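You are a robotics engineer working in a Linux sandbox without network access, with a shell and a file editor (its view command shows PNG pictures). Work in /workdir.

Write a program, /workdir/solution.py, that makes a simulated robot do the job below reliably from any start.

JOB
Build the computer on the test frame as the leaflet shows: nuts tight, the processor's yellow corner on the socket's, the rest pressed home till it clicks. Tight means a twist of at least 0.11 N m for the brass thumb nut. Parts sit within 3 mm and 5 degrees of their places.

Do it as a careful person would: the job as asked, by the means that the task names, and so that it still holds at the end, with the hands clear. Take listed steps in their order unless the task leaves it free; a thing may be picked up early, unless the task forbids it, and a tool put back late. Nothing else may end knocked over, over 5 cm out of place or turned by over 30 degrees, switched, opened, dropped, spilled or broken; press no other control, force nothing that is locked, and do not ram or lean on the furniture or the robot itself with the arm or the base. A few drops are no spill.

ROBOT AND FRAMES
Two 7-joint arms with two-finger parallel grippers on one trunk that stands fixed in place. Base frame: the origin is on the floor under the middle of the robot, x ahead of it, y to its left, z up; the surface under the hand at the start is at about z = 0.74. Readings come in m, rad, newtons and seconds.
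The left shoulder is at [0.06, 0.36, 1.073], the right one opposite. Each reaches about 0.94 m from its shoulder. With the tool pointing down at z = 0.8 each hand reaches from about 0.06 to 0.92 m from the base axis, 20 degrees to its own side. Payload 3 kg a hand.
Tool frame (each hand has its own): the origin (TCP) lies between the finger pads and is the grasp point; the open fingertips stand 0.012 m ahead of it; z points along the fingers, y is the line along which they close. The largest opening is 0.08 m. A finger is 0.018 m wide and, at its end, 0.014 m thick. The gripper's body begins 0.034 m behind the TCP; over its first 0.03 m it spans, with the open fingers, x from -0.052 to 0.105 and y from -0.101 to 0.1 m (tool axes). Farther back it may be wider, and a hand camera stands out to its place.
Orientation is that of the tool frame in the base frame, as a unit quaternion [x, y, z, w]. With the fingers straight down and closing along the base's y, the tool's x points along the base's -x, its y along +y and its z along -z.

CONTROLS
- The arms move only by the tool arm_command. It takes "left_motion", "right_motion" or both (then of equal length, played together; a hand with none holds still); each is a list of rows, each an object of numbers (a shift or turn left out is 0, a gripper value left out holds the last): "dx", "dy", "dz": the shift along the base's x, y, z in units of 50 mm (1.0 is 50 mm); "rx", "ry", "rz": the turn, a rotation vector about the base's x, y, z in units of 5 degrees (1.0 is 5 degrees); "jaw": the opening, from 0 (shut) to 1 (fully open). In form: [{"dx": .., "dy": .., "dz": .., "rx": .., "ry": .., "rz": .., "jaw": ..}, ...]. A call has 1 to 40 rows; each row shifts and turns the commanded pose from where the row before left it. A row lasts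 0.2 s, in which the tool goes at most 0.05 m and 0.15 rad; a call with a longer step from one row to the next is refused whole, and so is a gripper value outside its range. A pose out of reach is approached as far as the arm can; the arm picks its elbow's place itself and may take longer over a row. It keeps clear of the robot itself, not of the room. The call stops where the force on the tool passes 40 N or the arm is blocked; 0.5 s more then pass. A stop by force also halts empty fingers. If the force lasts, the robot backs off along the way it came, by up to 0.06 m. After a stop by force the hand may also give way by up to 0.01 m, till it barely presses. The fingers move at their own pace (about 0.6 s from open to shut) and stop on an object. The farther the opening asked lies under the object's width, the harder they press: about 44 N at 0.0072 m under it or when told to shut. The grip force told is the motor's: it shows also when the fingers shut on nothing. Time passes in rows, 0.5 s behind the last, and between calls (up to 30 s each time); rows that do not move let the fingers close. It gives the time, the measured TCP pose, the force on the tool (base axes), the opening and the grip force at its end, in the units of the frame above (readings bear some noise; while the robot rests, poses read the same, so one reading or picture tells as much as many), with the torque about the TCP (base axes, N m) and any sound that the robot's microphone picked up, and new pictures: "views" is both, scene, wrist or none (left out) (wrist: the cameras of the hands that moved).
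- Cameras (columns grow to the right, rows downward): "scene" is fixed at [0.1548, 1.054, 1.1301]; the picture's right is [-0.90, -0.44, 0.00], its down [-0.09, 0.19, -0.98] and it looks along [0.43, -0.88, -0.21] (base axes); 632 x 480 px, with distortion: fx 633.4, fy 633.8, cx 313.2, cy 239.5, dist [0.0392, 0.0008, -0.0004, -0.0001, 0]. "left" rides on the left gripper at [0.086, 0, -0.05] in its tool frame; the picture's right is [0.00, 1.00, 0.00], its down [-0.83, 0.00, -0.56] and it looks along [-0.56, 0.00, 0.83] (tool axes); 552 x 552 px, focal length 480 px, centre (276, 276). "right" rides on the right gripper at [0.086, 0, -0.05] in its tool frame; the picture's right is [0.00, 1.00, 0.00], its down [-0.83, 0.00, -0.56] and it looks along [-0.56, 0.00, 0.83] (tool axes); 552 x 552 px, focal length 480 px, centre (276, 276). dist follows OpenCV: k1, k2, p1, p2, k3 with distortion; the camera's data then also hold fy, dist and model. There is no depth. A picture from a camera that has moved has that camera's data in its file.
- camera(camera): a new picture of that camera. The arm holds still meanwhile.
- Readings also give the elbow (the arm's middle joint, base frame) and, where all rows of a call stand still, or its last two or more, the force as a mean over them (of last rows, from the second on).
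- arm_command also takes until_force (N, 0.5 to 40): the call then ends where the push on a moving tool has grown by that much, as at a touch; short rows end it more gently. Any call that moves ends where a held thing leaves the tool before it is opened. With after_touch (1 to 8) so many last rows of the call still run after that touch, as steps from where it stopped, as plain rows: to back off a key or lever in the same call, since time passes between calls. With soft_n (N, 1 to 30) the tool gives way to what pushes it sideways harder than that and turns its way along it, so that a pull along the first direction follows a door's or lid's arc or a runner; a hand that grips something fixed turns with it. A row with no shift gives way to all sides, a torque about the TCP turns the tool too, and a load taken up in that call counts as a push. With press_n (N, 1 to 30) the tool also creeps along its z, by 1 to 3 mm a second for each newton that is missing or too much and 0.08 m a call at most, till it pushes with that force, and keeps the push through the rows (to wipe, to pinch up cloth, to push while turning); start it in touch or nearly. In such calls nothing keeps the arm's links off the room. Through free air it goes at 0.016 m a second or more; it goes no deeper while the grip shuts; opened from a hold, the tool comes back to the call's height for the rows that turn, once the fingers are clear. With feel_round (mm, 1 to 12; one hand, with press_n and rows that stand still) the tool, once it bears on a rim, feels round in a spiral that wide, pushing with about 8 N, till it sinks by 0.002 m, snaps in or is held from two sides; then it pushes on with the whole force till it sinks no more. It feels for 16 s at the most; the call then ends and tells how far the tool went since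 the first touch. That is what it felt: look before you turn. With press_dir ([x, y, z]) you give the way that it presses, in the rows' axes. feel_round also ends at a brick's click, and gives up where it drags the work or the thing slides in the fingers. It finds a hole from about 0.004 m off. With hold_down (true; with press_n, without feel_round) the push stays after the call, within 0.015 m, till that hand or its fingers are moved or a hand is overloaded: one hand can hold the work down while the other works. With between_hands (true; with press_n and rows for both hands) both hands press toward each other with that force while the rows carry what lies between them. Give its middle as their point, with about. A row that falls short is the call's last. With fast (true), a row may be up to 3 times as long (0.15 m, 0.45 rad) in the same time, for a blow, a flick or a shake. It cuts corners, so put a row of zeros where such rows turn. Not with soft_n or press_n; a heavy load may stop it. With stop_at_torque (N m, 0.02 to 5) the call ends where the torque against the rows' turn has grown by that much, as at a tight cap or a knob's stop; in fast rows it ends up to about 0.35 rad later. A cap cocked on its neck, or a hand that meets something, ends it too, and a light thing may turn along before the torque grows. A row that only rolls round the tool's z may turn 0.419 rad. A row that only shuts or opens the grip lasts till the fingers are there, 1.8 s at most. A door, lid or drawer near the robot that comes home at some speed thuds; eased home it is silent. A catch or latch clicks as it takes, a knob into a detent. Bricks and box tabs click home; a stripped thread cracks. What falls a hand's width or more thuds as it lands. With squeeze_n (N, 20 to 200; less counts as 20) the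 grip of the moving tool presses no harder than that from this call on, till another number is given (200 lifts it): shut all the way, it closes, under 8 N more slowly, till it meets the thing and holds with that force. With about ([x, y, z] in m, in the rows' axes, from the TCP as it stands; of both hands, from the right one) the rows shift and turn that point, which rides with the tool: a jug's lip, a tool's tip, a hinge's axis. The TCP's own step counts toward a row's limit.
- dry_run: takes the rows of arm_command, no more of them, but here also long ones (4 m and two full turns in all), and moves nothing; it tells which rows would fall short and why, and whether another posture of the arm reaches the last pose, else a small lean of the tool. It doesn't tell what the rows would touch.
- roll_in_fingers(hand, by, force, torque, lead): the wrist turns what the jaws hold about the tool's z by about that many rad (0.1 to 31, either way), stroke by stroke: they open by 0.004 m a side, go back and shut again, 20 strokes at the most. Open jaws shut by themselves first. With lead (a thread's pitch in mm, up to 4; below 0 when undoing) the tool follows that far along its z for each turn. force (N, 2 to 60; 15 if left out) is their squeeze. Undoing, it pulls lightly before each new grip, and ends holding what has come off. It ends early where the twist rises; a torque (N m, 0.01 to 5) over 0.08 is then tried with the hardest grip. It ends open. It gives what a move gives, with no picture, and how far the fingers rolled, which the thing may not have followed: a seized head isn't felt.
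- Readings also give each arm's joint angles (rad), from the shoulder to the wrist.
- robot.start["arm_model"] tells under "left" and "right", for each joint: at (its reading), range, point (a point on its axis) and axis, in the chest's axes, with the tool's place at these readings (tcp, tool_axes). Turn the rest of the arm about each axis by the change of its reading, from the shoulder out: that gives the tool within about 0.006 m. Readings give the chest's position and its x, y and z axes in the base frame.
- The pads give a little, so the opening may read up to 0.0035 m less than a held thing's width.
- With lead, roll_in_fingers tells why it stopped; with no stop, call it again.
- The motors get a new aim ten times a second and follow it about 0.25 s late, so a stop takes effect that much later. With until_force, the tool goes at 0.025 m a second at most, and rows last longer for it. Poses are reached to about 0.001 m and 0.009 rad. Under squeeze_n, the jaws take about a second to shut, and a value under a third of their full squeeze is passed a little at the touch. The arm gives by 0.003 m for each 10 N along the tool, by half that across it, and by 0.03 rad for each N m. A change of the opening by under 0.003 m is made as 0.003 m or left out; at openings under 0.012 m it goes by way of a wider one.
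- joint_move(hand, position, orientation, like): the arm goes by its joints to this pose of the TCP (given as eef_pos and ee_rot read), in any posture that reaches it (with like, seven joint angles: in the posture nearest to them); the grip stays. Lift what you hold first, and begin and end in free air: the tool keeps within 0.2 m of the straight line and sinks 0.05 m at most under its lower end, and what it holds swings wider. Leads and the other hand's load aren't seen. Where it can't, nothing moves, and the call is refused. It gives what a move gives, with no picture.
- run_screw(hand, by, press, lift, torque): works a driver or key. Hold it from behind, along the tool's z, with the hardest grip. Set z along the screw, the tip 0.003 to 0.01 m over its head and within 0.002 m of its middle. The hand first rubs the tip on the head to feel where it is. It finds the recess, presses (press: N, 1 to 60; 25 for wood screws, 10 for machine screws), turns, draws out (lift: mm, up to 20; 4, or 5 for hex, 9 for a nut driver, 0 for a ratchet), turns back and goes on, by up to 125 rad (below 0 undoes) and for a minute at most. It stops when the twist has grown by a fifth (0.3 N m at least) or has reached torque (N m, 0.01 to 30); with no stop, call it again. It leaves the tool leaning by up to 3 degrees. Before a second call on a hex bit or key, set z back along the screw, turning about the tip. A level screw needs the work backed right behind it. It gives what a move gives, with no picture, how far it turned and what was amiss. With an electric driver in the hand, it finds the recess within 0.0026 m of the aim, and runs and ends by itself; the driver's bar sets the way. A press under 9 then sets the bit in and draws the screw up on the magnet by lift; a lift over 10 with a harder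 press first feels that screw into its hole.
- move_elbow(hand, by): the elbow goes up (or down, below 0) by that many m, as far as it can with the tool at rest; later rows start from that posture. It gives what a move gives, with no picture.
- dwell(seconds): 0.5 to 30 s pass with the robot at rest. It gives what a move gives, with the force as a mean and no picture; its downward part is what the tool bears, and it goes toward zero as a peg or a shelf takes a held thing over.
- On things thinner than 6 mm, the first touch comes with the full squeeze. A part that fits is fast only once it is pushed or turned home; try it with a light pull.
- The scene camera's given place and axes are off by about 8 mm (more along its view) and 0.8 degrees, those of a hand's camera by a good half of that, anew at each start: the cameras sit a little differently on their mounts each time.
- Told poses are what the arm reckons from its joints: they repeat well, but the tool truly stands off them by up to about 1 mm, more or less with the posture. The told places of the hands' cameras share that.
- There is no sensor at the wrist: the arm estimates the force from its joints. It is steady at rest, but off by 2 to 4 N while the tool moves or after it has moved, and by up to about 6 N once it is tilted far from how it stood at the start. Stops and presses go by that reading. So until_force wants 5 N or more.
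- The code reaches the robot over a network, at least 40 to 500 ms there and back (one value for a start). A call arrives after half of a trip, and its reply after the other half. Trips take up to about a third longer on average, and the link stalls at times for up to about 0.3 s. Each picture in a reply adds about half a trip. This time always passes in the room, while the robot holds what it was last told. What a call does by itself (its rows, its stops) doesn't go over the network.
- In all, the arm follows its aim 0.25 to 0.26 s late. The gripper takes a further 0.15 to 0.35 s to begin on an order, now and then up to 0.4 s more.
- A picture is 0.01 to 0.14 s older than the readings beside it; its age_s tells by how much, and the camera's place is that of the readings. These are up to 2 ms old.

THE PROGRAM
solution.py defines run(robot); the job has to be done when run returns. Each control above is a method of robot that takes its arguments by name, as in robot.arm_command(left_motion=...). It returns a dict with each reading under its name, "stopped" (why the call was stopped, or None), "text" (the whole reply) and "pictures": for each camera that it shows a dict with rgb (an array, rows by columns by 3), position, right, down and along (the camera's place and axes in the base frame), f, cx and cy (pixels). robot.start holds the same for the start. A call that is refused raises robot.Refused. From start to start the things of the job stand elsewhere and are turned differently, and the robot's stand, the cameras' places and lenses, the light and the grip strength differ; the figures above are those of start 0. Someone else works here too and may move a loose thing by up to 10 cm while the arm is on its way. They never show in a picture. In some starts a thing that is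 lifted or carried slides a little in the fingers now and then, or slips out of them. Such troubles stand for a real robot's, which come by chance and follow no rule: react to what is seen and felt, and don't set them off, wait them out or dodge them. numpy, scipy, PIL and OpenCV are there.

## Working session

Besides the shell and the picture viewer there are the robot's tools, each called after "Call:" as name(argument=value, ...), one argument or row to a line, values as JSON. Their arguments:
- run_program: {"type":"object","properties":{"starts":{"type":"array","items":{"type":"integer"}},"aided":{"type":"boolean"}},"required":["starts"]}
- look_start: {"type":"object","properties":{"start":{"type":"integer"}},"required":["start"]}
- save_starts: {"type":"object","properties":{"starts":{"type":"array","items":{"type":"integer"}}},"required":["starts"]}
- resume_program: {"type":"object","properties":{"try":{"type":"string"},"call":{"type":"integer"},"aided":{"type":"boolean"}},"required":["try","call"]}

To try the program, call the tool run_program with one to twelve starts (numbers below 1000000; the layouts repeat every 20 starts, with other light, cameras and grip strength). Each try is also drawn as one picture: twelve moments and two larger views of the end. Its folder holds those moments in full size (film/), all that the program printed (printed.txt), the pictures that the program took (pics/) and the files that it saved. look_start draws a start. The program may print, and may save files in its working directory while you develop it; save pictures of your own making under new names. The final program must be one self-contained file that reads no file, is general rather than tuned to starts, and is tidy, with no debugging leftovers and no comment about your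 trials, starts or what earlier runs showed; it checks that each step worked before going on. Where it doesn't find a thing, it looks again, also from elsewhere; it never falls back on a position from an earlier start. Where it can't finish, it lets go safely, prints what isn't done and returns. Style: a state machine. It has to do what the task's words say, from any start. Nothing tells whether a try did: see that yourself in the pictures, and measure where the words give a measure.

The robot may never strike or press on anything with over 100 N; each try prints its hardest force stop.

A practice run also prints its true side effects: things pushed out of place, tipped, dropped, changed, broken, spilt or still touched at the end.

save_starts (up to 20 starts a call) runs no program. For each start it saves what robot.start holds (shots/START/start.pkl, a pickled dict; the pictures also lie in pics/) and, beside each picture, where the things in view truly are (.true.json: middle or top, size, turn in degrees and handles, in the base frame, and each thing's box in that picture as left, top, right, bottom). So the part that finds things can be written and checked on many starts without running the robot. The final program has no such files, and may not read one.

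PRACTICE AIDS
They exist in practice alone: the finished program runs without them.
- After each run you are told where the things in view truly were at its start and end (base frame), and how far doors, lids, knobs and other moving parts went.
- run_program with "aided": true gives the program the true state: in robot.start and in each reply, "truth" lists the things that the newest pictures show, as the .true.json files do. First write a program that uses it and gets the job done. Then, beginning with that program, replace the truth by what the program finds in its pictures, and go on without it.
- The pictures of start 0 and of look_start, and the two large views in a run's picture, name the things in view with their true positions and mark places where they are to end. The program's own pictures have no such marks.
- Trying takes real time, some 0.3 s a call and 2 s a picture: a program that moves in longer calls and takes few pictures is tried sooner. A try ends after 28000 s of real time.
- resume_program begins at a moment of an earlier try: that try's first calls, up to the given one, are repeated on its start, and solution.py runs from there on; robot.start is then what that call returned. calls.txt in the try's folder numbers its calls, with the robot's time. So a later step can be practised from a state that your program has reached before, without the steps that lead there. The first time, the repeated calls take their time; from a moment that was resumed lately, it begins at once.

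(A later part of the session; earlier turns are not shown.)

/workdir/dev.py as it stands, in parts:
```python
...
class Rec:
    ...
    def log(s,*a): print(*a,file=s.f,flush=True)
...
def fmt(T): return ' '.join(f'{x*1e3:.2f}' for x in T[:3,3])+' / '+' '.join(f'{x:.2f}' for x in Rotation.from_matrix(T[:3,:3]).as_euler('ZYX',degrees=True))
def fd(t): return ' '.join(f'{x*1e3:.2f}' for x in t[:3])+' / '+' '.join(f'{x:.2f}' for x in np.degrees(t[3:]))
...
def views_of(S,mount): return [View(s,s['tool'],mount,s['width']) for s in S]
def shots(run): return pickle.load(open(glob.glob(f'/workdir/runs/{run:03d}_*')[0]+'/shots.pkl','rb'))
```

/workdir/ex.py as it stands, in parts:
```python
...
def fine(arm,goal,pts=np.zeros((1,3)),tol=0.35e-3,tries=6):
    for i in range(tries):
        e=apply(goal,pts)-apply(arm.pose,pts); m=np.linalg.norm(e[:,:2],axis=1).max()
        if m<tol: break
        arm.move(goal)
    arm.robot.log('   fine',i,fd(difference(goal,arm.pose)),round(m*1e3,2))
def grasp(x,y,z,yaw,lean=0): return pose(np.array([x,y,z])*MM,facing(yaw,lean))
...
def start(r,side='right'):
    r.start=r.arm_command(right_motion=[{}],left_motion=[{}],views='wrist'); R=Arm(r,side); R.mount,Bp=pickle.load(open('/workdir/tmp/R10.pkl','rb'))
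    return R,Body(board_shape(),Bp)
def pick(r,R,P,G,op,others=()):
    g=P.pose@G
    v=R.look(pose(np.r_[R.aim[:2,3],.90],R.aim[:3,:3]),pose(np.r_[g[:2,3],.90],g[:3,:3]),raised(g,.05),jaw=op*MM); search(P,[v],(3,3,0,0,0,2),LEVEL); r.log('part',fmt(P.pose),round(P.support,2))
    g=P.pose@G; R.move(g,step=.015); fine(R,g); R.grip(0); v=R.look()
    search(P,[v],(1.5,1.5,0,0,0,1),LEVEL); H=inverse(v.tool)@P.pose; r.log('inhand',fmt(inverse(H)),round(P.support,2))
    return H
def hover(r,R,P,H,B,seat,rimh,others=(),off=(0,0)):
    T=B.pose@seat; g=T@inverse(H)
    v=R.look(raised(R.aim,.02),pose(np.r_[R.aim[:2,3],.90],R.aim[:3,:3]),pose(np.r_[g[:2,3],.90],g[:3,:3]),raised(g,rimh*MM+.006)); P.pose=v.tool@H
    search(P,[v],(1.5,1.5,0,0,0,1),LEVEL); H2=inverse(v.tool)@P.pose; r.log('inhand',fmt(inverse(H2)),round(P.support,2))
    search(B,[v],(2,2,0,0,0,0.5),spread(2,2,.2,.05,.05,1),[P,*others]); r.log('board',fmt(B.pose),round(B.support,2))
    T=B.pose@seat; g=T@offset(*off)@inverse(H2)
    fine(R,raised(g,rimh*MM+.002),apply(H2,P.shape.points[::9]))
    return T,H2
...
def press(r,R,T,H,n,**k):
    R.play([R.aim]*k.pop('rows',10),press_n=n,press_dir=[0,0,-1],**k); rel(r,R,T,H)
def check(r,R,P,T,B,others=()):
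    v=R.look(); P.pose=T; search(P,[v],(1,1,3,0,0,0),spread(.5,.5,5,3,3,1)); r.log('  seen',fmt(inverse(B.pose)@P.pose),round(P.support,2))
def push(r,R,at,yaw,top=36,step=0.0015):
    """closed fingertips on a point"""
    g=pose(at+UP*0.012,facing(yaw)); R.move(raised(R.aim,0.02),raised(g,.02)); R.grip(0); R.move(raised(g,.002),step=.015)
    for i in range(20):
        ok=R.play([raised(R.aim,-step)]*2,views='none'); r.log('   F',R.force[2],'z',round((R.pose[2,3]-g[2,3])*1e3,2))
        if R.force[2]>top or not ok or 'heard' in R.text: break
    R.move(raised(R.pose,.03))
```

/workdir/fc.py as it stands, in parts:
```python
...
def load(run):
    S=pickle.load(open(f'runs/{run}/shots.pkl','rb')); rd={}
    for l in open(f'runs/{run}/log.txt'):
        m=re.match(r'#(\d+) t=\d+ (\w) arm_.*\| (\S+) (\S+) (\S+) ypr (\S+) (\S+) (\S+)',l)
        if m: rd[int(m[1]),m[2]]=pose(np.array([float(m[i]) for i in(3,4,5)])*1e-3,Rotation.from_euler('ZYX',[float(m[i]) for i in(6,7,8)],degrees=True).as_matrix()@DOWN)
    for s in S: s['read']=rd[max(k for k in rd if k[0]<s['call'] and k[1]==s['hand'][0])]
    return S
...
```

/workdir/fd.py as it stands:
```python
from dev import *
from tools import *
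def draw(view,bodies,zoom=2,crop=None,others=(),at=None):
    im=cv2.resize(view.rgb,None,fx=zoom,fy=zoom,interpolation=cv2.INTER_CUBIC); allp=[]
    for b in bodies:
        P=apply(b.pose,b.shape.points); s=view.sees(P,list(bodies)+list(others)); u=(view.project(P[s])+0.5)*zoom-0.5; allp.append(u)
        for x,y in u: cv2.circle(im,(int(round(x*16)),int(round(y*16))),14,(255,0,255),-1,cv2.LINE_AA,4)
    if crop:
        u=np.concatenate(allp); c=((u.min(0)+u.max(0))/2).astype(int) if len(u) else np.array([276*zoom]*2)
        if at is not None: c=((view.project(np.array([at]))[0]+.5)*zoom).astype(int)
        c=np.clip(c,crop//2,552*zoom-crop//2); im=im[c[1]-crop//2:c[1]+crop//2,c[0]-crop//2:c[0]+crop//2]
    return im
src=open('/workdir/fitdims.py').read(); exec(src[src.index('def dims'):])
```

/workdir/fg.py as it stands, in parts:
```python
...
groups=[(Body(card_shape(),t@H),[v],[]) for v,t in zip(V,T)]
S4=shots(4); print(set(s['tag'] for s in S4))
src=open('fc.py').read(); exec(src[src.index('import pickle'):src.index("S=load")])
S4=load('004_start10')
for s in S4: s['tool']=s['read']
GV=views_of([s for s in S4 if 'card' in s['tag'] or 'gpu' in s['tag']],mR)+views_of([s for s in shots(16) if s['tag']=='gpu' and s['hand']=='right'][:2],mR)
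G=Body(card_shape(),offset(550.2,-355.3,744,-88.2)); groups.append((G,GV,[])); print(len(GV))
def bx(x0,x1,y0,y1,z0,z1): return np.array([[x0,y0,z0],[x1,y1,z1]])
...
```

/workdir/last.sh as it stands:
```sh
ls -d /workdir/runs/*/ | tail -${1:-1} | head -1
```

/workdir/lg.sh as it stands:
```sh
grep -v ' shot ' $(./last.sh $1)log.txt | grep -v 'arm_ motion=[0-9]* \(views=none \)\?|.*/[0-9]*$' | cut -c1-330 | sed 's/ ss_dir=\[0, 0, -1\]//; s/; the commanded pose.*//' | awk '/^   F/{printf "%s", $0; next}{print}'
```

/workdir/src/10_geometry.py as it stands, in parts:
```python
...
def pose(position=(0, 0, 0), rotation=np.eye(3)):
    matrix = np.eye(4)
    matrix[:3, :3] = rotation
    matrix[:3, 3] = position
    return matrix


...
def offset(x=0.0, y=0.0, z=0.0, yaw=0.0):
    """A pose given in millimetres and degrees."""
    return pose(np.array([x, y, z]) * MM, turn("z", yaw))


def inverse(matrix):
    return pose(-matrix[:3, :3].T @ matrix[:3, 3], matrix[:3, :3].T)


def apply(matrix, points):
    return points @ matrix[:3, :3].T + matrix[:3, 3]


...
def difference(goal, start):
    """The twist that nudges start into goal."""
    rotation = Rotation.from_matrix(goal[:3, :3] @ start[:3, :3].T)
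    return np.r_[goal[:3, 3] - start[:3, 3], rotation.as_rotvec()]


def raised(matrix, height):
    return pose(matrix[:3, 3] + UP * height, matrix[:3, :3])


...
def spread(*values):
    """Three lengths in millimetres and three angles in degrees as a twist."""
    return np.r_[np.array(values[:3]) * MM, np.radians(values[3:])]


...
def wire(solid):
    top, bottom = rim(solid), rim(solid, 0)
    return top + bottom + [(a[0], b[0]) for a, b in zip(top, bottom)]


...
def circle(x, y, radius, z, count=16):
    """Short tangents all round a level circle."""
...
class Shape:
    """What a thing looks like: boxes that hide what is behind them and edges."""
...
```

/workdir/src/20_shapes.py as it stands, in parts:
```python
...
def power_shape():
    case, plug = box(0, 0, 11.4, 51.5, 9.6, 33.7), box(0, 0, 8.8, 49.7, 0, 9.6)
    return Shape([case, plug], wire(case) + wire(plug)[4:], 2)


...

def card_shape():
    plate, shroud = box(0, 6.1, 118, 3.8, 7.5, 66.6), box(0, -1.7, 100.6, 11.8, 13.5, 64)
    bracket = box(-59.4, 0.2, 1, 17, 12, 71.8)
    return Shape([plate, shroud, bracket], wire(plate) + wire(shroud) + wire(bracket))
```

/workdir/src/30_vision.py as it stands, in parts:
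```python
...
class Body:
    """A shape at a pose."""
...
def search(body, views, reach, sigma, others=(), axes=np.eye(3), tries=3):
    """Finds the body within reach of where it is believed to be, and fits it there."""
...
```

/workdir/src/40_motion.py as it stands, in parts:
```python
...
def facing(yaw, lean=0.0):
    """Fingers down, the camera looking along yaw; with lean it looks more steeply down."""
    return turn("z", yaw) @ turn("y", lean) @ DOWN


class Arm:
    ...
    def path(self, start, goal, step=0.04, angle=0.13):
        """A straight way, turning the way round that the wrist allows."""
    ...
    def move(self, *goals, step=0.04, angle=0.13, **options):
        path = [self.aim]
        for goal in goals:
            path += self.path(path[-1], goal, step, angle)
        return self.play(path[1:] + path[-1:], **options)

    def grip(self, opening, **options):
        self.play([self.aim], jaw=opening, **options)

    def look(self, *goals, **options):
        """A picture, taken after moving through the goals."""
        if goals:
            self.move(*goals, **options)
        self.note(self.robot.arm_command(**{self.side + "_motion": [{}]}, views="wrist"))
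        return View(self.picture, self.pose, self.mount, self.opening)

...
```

```bash
cd /workdir && python3 - <<'EOF'
s=open('fg.py').read()
a=s.index("S4=shots(4)"); b=s.index("GV=")
s=s[:a]+'''S4=shots(4)
CAM=pose((0.086, 0.0, -0.05), np.array([[0, 1, 0], [-0.8264, 0, -0.5631], [-0.5631, 0, 0.8264]]).T)
for s in S4:
    T=pose(s['position'],Rotation.from_matrix(np.array([s['right'],s['down'],s['along']]).T).as_matrix())@inverse(mR.told); s['tool']=T; s.setdefault('width',.08)
'''+s[b:]
s=s.replace("+views_of([s for s in shots(16) if s['tag']=='gpu' and s['hand']=='right'][:2],mR)","")
s=s.replace("print(len(GV))","print(len(GV)); groups.append((Body(card_shape(),G.pose),views_of([s for s in shots(16) if s['tag']=='gpu' and s['hand']=='right'][:2],mR),[]))")
open('fg.py','w').write(s)
EOF
python3 fg.py
```

```text
9
px0=-58.62(±0.14) py0=4.19 pz0=7.33 sx0=-50.60(±0.14) sx1=50.65 sy0=-7.85 sz0=14.27 sz1=64.02 bx0=-60.03(±0.13) by0=-8.72 by1=8.39 bz0=12.40(±0.13) bz1=72.39 cx0=-42.56(±0.23) cx1=39.42(±0.35) cy=6.39(±0.13) cz0=0.77 fx=10.95(±0.14) fz=38.98(±0.14) fr=20.26 | support [0.45, 0.45, 0.52, 0.66, 0.42, 0.39, 0.41]
px0=-59.17(±0.14) py0=4.22 pz0=7.32 sx0=-51.01(±0.13) sx1=50.70 sy0=-8.02 sz0=14.40 sz1=64.02 bx0=-60.55(±0.13) by0=-8.79 by1=8.22 bz0=12.49(±0.12) bz1=72.40 cx0=-43.08(±0.25) cx1=39.64(±0.32) cy=6.63 cz0=0.74 fx=10.75(±0.13) fz=39.12(±0.12) fr=20.42 | support [0.43, 0.47, 0.58, 0.66, 0.44, 0.42, 0.42]
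px0=-59.40(±0.13) py0=4.21 pz0=7.41 sx0=-51.09(±0.13) sx1=50.76 sy0=-8.15 sz0=14.56 sz1=64.01 bx0=-60.71(±0.13) by0=-8.83 by1=8.17 bz0=12.65 bz1=72.50 cx0=-43.25(±0.24) cx1=39.83(±0.44) cy=6.66 cz0=0.83 fx=10.75(±0.13) fz=39.21(±0.12) fr=20.53 | support [0.47, 0.45, 0.58, 0.68, 0.53, 0.45, 0.43]
551.40 -354.48 742.43 / -88.20 0.09 0.73
```

```bash
cd /workdir && python3 - <<'EOF'
s=open('src/20_shapes.py').read()
a=s.index("def card_shape")
s=s[:a]+'''def card_shape():
    plate, shroud = box(0, 6.1, 118, 3.9, 7.3, 66.7), box(0, -1.85, 100.6, 12, 14.2, 64)
    bracket, contacts = box(-59.5, -0.2, 1.2, 17, 12.3, 72.2), box(-1.6, 6.1, 82, 1.6, 0.5, 7.3)
    fan = [((ax, -7.85, az), (bx, -7.85, bz)) for (ax, az, _), (bx, bz, _) in circle(11, 39, 20.2, 0, 32)]
    return Shape([plate, shroud, bracket, contacts], wire(plate) + wire(shroud) + wire(bracket) + fan)
'''
open('src/20_shapes.py','w').write(s)
EOF
cat > solution.py <<'EOF'
import sys; sys.path.insert(0,'/workdir')
from ex import *
@main
def run(r):
    R,B=start(r); L=Arm(r,'left'); L.mount=pickle.load(open('/workdir/tmp/L10.pkl','rb'))
    H=inverse(R.pose)@offset(430,-100,880,0); P=Body(card_shape(),R.pose@H); v=R.look(); search(P,[v],(1.5,1.5,1,0,0,1),spread(2,2,1,1,1,1)); H=inverse(v.tool)@P.pose; r.log('inhand',fmt(inverse(H)),P.support)
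    B.pose=offset(425.95,-23.9,765.7,-85.62); seat=offset(-2.4,-72.1,1); T=B.pose@seat; g=T@inverse(H)
    R.move(raised(g,.06),raised(g,.012)); fine(R,raised(g,.010),apply(H,P.shape.points[::9])); R.look()
    press(r,R,T,H,5,rows=15); R.look(); R.grip(.028); R.move(raised(R.aim,.04)); check(r,R,P,T,B)
    push(r,R,apply(B.pose,np.array([-2.4,-68,69])*MM),94,top=33); R.move(raised(R.aim,.03),jaw=.08); check(r,R,P,T,B)
    r.log('== power'); r.tag='power'
    c,s=np.cos(np.radians(11)),np.sin(np.radians(11)); Rm=np.array([[0,0,-1],[c,s,0],[s,-c,0]]).T
    P=Body(power_shape(),pose(np.array([.419,-.294,.7497])-.017*Rm[:,2],Rm))
    G=pose(np.array([-6.8,0,13])*MM,np.array([[0,0,-1],[0,1,0],[1,0,0]]).T)
    H=pick(r,R,P,G,60)
    X=offset(450,-60,940,90); g=X@inverse(H)
    R.move(raised(R.aim,.05),pose((.42,-.25,.95),R.aim[:3,:3]),pose((.45,-.12,.95),facing(90)),g); v=R.look()
    r.log(R.text[R.text.index('right_joint'):][:130].replace('\n',' '))
    G2=grasp(0,0,35,-90); g2=X@G2
    w=L.look(raised(g2,.12),jaw=.024); P.pose=R.pose@H; search(P,[w],(3,3,0,0,0,2),spread(2,2,1,1,1,2)); r.log('by left',fmt(inverse(X)@P.pose),P.support)
    g2=P.pose@G2; L.move(raised(g2,.03)); L.look(); r.camera(camera='scene'); L.move(g2,until_force=6,step=.01); r.log('short',fd(difference(g2,L.pose))); L.grip(0); L.look()
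    R.grip(.062); R.move(R.aim@offset(z=-50)); w=L.look(); search(P,[w],(2,2,0,0,0,1),spread(2,2,1,1,1,2)); H=inverse(w.tool)@P.pose; r.log('inhand',fmt(inverse(H)),P.support)
    R.move(pose((.45,-.3,.95),facing(90)),pose((.42,-.42,1.0),facing(0)))
    T,H=hover(r,L,P,H,B,offset(75,0,0.5),9.5); press(r,L,T,H,5,rows=15); L.grip(.02); L.move(raised(L.aim,.04)); check(r,L,P,T,B)
    push(r,L,apply(B.pose,np.array([75,0,35.5])*MM),4,top=33); L.move(raised(L.aim,.03),jaw=.08); check(r,L,P,T,B)
EOF
```

```text
(no output)
```

Call:
resume_program(
  try="runs/017_start10",
  call=345,
)

```text
start 10: the program ran to its end; ended at 1195 s after 59 calls; force stops 1, the hardest at 40 N; side effects: none; picture: runs/018_start10/film.png
truly, at the start (base frame, m): test frame middle [0.429, -0.025, 0.758], turned -86.0 degrees; mainboard middle [0.409, 0.281, 0.77], turned -81.0 degrees; processor middle [0.355, -0.324, 0.755], turned -88.0 degrees; brass thumb nut middle [0.523, 0.391, 0.752], turned -81.0 degrees; brass thumb nut middle [0.532, 0.337, 0.752], turned -81.0 degrees; brass thumb nut middle [0.541, 0.282, 0.752], turned -81.0 degrees; brass thumb nut middle [0.549, 0.228, 0.752], turned -81.0 degrees; processor heat sink middle [0.359, -0.399, 0.762], turned -88.0 degrees; processor fan middle [0.449, -0.397, 0.751], turned -88.0 degrees; copper chipset cooler middle [0.518, -0.224, 0.752], turned -88.0 degrees; yellow power module middle [0.419, -0.294, 0.75], turned 101.0 degrees; red memory module middle [0.388, -0.218, 0.761], turned -88.0 degrees; red memory module middle [0.389, -0.258, 0.761], turned -88.0 degrees; purple graphics card middle [0.55, -0.354, 0.78], turned -88.0 degrees; black mainboard tray middle [0.436, 0.306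, 0.746], turned -81.0 degrees; computer leaflet middle [0.723, 0.019, 0.873], turned -86.0 degrees
truly, at the end (base frame, m): test frame middle [0.426, -0.023, 0.758], turned -86.0 degrees; mainboard middle [0.426, -0.024, 0.781], turned -86.0 degrees; brass thumb nut middle [0.344, 0.048, 0.774], turned -110.0 degrees; brass thumb nut middle [0.355, -0.106, 0.774], turned -112.0 degrees; brass thumb nut middle [0.509, -0.094, 0.774], turned -109.0 degrees; processor heat sink middle [0.447, -0.002, 0.792], turned -86.0 degrees; processor fan middle [0.447, -0.002, 0.812], turned -86.0 degrees; copper chipset cooler middle [0.389, -0.006, 0.775], turned -86.0 degrees; yellow power module middle [0.43, -0.098, 0.788], turned 95.0 degrees; red memory module middle [0.388, -0.218, 0.761], turned -88.0 degrees; red memory module middle [0.443, -0.054, 0.787], turned -86.0 degrees; purple graphics card middle [0.354, -0.025, 0.803], turned -86.0 degrees; beige component tray middle [0.446, -0.312, 0.749], turned -88.0 degrees; computer leaflet middle [0.723, 0.019, 0.873], turned -86.0 degrees; black mainboard tray middle [0.436, 0.306, 0.746], turned -81.0 degrees
```

```bash
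cd /workdir && ./lg.sh | head -50; ls $(./last.sh)pics | tail -8
```

```text
inhand 0.17 0.29 51.01 / -0.45 -0.34 179.80 0.4715770002901115
   fine 5 -0.82 0.43 -0.39 / -0.20 0.18 0.12 0.56
#11 t=1112 r arm_ motion=15 ress_n=5 | 354.0 -26.9 823.1 ypr 94.1 -0.3 0.2 F [-3.8, -1.2, 3.7] T [0.27, 0.06, 0.21] w 16.8/26
   rel -0.81 -0.19 5.39 / 0.20 0.60 -0.03
  seen -2.91 -72.49 1.33 / 0.25 -0.00 -0.49 0.36
   F 0.7 z 0.2   F 1.5 z -0.6   F 4.7 z -0.7   F 7.2 z -0.8#23 t=1123 r arm_ motion=2 views=none | 358.2 -26.2 844.9 ypr 94.1 0.2 -0.3 F [-2.9, -3.2, 10.7] T [0.09, -0.09, 0.16] w 0.0/21 heard: snap
   F 10.7 z -1.8  seen -2.74 -72.25 0.60 / 0.13 -0.10 -0.38 0.49
== power
part 415.67 -277.35 749.55 / 114.31 89.98 -166.13 0.41
   fine 1 0.13 0.17 0.05 / -0.61 -0.21 -0.11 0.21
inhand -6.79 -0.08 13.49 / 144.29 89.13 144.39 0.4
right_joint angles: [0.726, 0.234, -0.48, 2.552, 1.845, 1.543, -2.731] right_elbow: [0.193, -0.293, 1.3639] right joints allow a t
by left 0.57 -0.84 -0.26 / -0.39 0.63 0.81 0.47084605992938294
#40 camera scene
#41 t=1158 l arm_ motion=4 _force=6 | 451.0 -59.3 975.2 ypr -0.6 1.0 -0.5 F [1.6, -1.4, -0.3] T [0.18, 0.13, 0.1] w 23.5/0
short 0.34 0.26 -0.47 / -0.17 -0.22 0.18
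inhand -0.02 -0.22 34.04 / 89.79 -0.15 -179.90 0.4813694636740114
inhand -0.12 -2.13 34.00 / 89.73 -0.15 -179.90 0.52
board 423.91 -23.50 765.46 / -85.53 0.01 -0.01 0.4
   fine 3 0.02 -0.03 0.24 / 0.33 0.34 0.19 0.3
#53 t=1183 l arm_ motion=15 ress_n=5 | 427.9 -98.7 810.7 ypr -176.0 0.3 0.1 F [1.1, -0.3, 3.8] T [0.21, 0.37, -0.11] w 11.3/26
   rel 0.54 0.36 10.76 / -0.19 -0.23 0.20
  seen 75.09 -0.32 4.86 / 0.62 0.19 -0.76 0.42
#59 t=1195 l arm_ motion=3 | 429.4 -98.7 820.2 ypr 4.0 -0.0 0.1 F [2.2, -1.1, 0.7] T [0.17, 0.36, 0.05] w 10.1/0 stopped in row 3 (left hand): the force on the tool passed its limit at 40 N (the readings are from after the stop)
ABORT force stop
434_left.json
434_left.png
437_left.json
437_left.png
440_left.json
440_left.png
447_left.json
447_left.png
```

```bash
cd /workdir; ls; wc -l src/*.py dev.py ex.py; cat src/10_geometry.py src/20_shapes.py
```

```text
__pycache__
ba0.py
dev.py
devlib.py
ex.py
fb.py
fc.py
fc2.py
fd.py
fg.py
fitdims.py
fp.py
fp2.py
fp3.py
last.sh
lg.sh
ortho.py
pics
runs
shots
solution.py
src
start0
t1.py
tmp
tools.py
truth.py
  129 src/10_geometry.py
   96 src/20_shapes.py
  212 src/30_vision.py
   86 src/40_motion.py
   45 dev.py
   38 ex.py
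  606 total
import cv2
import numpy as np
from scipy.optimize import least_squares
from scipy.spatial.transform import Rotation

MM = 0.001
UP = np.array([0.0, 0.0, 1.0])


# ---------------------------------------------------------------- geometry

def pose(position=(0, 0, 0), rotation=np.eye(3)):
    matrix = np.eye(4)
    matrix[:3, :3] = rotation
    matrix[:3, 3] = position
    return matrix


def turn(axis, degrees):
    return Rotation.from_euler(axis, degrees, degrees=True).as_matrix()


def spin(vector):
    return Rotation.from_rotvec(vector).as_matrix()


def offset(x=0.0, y=0.0, z=0.0, yaw=0.0):
    """A pose given in millimetres and degrees."""
    return pose(np.array([x, y, z]) * MM, turn("z", yaw))


def inverse(matrix):
    return pose(-matrix[:3, :3].T @ matrix[:3, 3], matrix[:3, :3].T)


def apply(matrix, points):
    return points @ matrix[:3, :3].T + matrix[:3, 3]


def nudged(matrix, twist):
    """The pose shifted and turned about its own origin, along the outer axes."""
    return pose(matrix[:3, 3] + twist[:3], spin(twist[3:]) @ matrix[:3, :3])


def difference(goal, start):
    """The twist that nudges start into goal."""
    rotation = Rotation.from_matrix(goal[:3, :3] @ start[:3, :3].T)
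    return np.r_[goal[:3, 3] - start[:3, 3], rotation.as_rotvec()]


def raised(matrix, height):
    return pose(matrix[:3, 3] + UP * height, matrix[:3, :3])


def heading(vector):
    return np.degrees(np.arctan2(vector[1], vector[0]))


def wrap(degrees, period=360.0):
    return (degrees + period / 2) % period - period / 2


def spread(*values):
    """Three lengths in millimetres and three angles in degrees as a twist."""
    return np.r_[np.array(values[:3]) * MM, np.radians(values[3:])]


# ---------------------------------------------------------------- shapes (mm)

def box(x, y, size_x, size_y, low, high):
    return np.array([[x - size_x / 2, y - size_y / 2, low], [x + size_x / 2, y + size_y / 2, high]], float)


def loop(*corners):
    return [(corners[i - 1], corners[i]) for i in range(len(corners))]


def rim(solid, level=1):
    """The upper (or lower) four edges of a box."""
    (x0, y0, _), (x1, y1, _) = solid
    z = solid[level][2]
    return loop((x0, y0, z), (x1, y0, z), (x1, y1, z), (x0, y1, z))


def wire(solid):
    top, bottom = rim(solid), rim(solid, 0)
    return top + bottom + [(a[0], b[0]) for a, b in zip(top, bottom)]


def rectangle(x, y, size_x, size_y, z):
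    return rim(box(x, y, size_x, size_y, z, z))


def circle(x, y, radius, z, count=16):
    """Short tangents all round a level circle."""
    lines = []
    for angle in np.arange(count) * 2 * np.pi / count:
        c, s = np.cos(angle), np.sin(angle)
        middle, half = np.array([x + radius * c, y + radius * s, z]), np.array([-s, c, 0]) * 0.1
        lines.append((middle - half, middle + half))
    return lines


class Shape:
    """What a thing looks like: boxes that hide what is behind them and edges."""

    def __init__(self, solids, lines, step=2.5):
        self.solids = np.array(solids, float).reshape(-1, 2, 3) * MM
        points, tangents, line = [], [], []
        for k, (start, end) in enumerate(np.array(lines, float)):
            length = np.linalg.norm(end - start)
            count = max(1, int(length / step + 0.01))
            points += [start + (end - start) * (i + 0.5) / count for i in range(count)]
            tangents += [(end - start) / length] * count
            line += [k] * count
        self.points, self.tangents, self.line = np.array(points) * MM, np.array(tangents), np.array(line)
        self.radius = np.sqrt((self.points ** 2).sum(1).mean())


def hidden(points, eye, solids, margin=-0.15 * MM):
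    """Which points have one of the boxes between them and the eye (all in one frame)."""
    if not len(solids):
        return np.zeros(len(points), bool)
    ray = eye - points
    scale = 1 / np.where(np.abs(ray) < 1e-9, 1e-9, ray)
    a = (solids[:, None, 0] - margin - points) * scale
    b = (solids[:, None, 1] + margin - points) * scale
    enter, leave = np.minimum(a, b).max(2), np.maximum(a, b).min(2)
    return ((enter < leave) & (leave > 0) & (enter < 1)).any(0)


CORNERS = [(-1, -1), (-1, 1), (1, 1), (1, -1)]
STUD_PITCH = 77.0
STUD_TOP = 36.0
BOARD_SEAT = 25.6


def corner_clips(x, y, reach, length, low, high):
    """Four L-shaped clips round a square: their walls and outer upper edges."""
    solids, lines = [], []
    for a, b in CORNERS:
        tip = (x + a * reach, y + b * reach, high)
        lines += [(tip, (tip[0] - a * length, tip[1], high)), (tip, (tip[0], tip[1] - b * length, high))]
        solids += [box(tip[0] - a * length / 2, tip[1] - b, length, 2, low, high),
                   box(tip[0] - a, tip[1] - b * length / 2, 2, length, low, high)]
    return solids, lines


def frame_shape():
    plate = box(0, 0, 210.2, 210.2, 4.7, 10.5)
    lines = rectangle(0, 0, 208.2, 208.2, 11.7) + rim(plate, 0)
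    for a, b in CORNERS:
        lines += circle(a * STUD_PITCH, b * STUD_PITCH, 4.45, 24, 12)
    return Shape([plate], lines, 5)


def board_shape():
    plate, ports = box(0, 0, 170.4, 170.4, -1.6, 0), box(-73.3, 0, 24, 80, 0, 31.5)
    slots = [box(31, 12, 7.1, 138.6, 0, 6.8), box(53, 12, 7.1, 138.6, 0, 6.8), box(-4, -66, 92, 6.9, 0, 6.4)]
    power, chipset = box(75, 0, 13.9, 54.8, 0, 10), box(-20, -36, 32, 26.2, 0, 4.4)
    solids, lines = corner_clips(-20, 22, 30.5, 11, 0, 14.6)
    solids += [plate, ports, power, chipset, box(-20, 22, 43.3, 43.3, 0, 3.7)] + slots
    for solid in [plate, ports, power, chipset] + slots:
        lines += rim(solid)
    lines += rectangle(75, 0, 9.4, 50.4, 10) + rectangle(-20, -36, 29.1, 23.1, 4.4)
    lines += rectangle(-20, 22, 43.3, 43.3, 5.4)[::2] + rectangle(-20, 22, 37.9, 37.9, 3.7)[::2]
    lines += loop((-39, 2.9, 3.7), (-26.1, 2.9, 3.7), (-39, 15.8, 3.7))
    for a, b in CORNERS:
        lines += circle(a * STUD_PITCH, b * STUD_PITCH, 2.25, 0, 12)
    for k in range(6):
        lines += circle(-46 + 11 * k, 66, 2.9, 7.7, 8)
    return Shape(solids, lines)


def nut_shape():
    return Shape([box(0, 0, 11, 11, 0, 15.9)], circle(0, 0, 7.9, 16, 24) + circle(0, 0, 2.0, 16, 8))


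def processor_shape():
    plate, lid = box(0, 0, 37.4, 37.4, 0, 1.6), box(0, 0, 29.6, 29.6, 1.6, 4.2)
    marks = [((-14, -3, 4.2), (-3, -14, 4.2)), ((-18, -13, 1.6), (-13, -18, 1.6))]
    return Shape([plate, lid], rim(plate) + rim(lid) + marks, 1.5)


def cooler_shape():
    block = box(0, 0, 27.9, 22, 0, 15.8)
    lines = wire(block)[4:]
    for k in range(-3, 4):
        lines += rectangle(4.32 * k, 0, 2.2, 22, 15.8)
    return Shape([block], lines, 2)


def sink_shape():
    block = box(0, 0, 51.8, 51.8, 0, 29.7)
    solids, lines = corner_clips(0, 0, 27.7, 11, 28, 35.4)
    for i in range(-4, 5):
        for j in range(-4, 5):
            if abs(i) + abs(j) < 7 and (i + j) % 2 == 0:
                lines += rectangle(6.25 * i, 6.25 * j, 4.3, 4.3, 29.7)
    return Shape(solids + [block], lines + wire(block)[4:])


def fan_shape():
    block = box(0, 0, 50, 50, 0, 15)
    return Shape([block * [1, 1, 0.9]], wire(block) + circle(0, 0, 23.3, 15, 40) + circle(0, 0, 9, 14.4, 20), 2)


def power_shape():
    case, plug = box(0, 0, 11.4, 51.5, 9.6, 33.7), box(0, 0, 8.8, 49.7, 0, 9.6)
    return Shape([case, plug], wire(case) + wire(plug)[4:], 2)


def memory_shape():
    stick = box(0, 0, 5.6, 132.2, 6, 32.7)
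    lines = rim(stick) + wire(stick)[8:]
    for side in (-2.8, 2.8):
        lines += loop((side, 30.2, 32.7), (side, 30.2, 13.4), (side, 60.3, 13.4), (side, 60.3, 32.7))[1:]
    return Shape([stick], lines + rectangle(0, 45.25, 5.6, 30.1, 32.7)[1::2], 1.8)


def card_shape():
    plate, shroud = box(0, 6.1, 118, 3.9, 7.3, 66.7), box(0, -1.85, 100.6, 12, 14.2, 64)
    bracket, contacts = box(-59.5, -0.2, 1.2, 17, 12.3, 72.2), box(-1.6, 6.1, 82, 1.6, 0.5, 7.3)
    fan = [((ax, -7.85, az), (bx, -7.85, bz)) for (ax, az, _), (bx, bz, _) in circle(11, 39, 20.2, 0, 32)]
    return Shape([plate, shroud, bracket, contacts], wire(plate) + wire(shroud) + wire(bracket) + fan)
```

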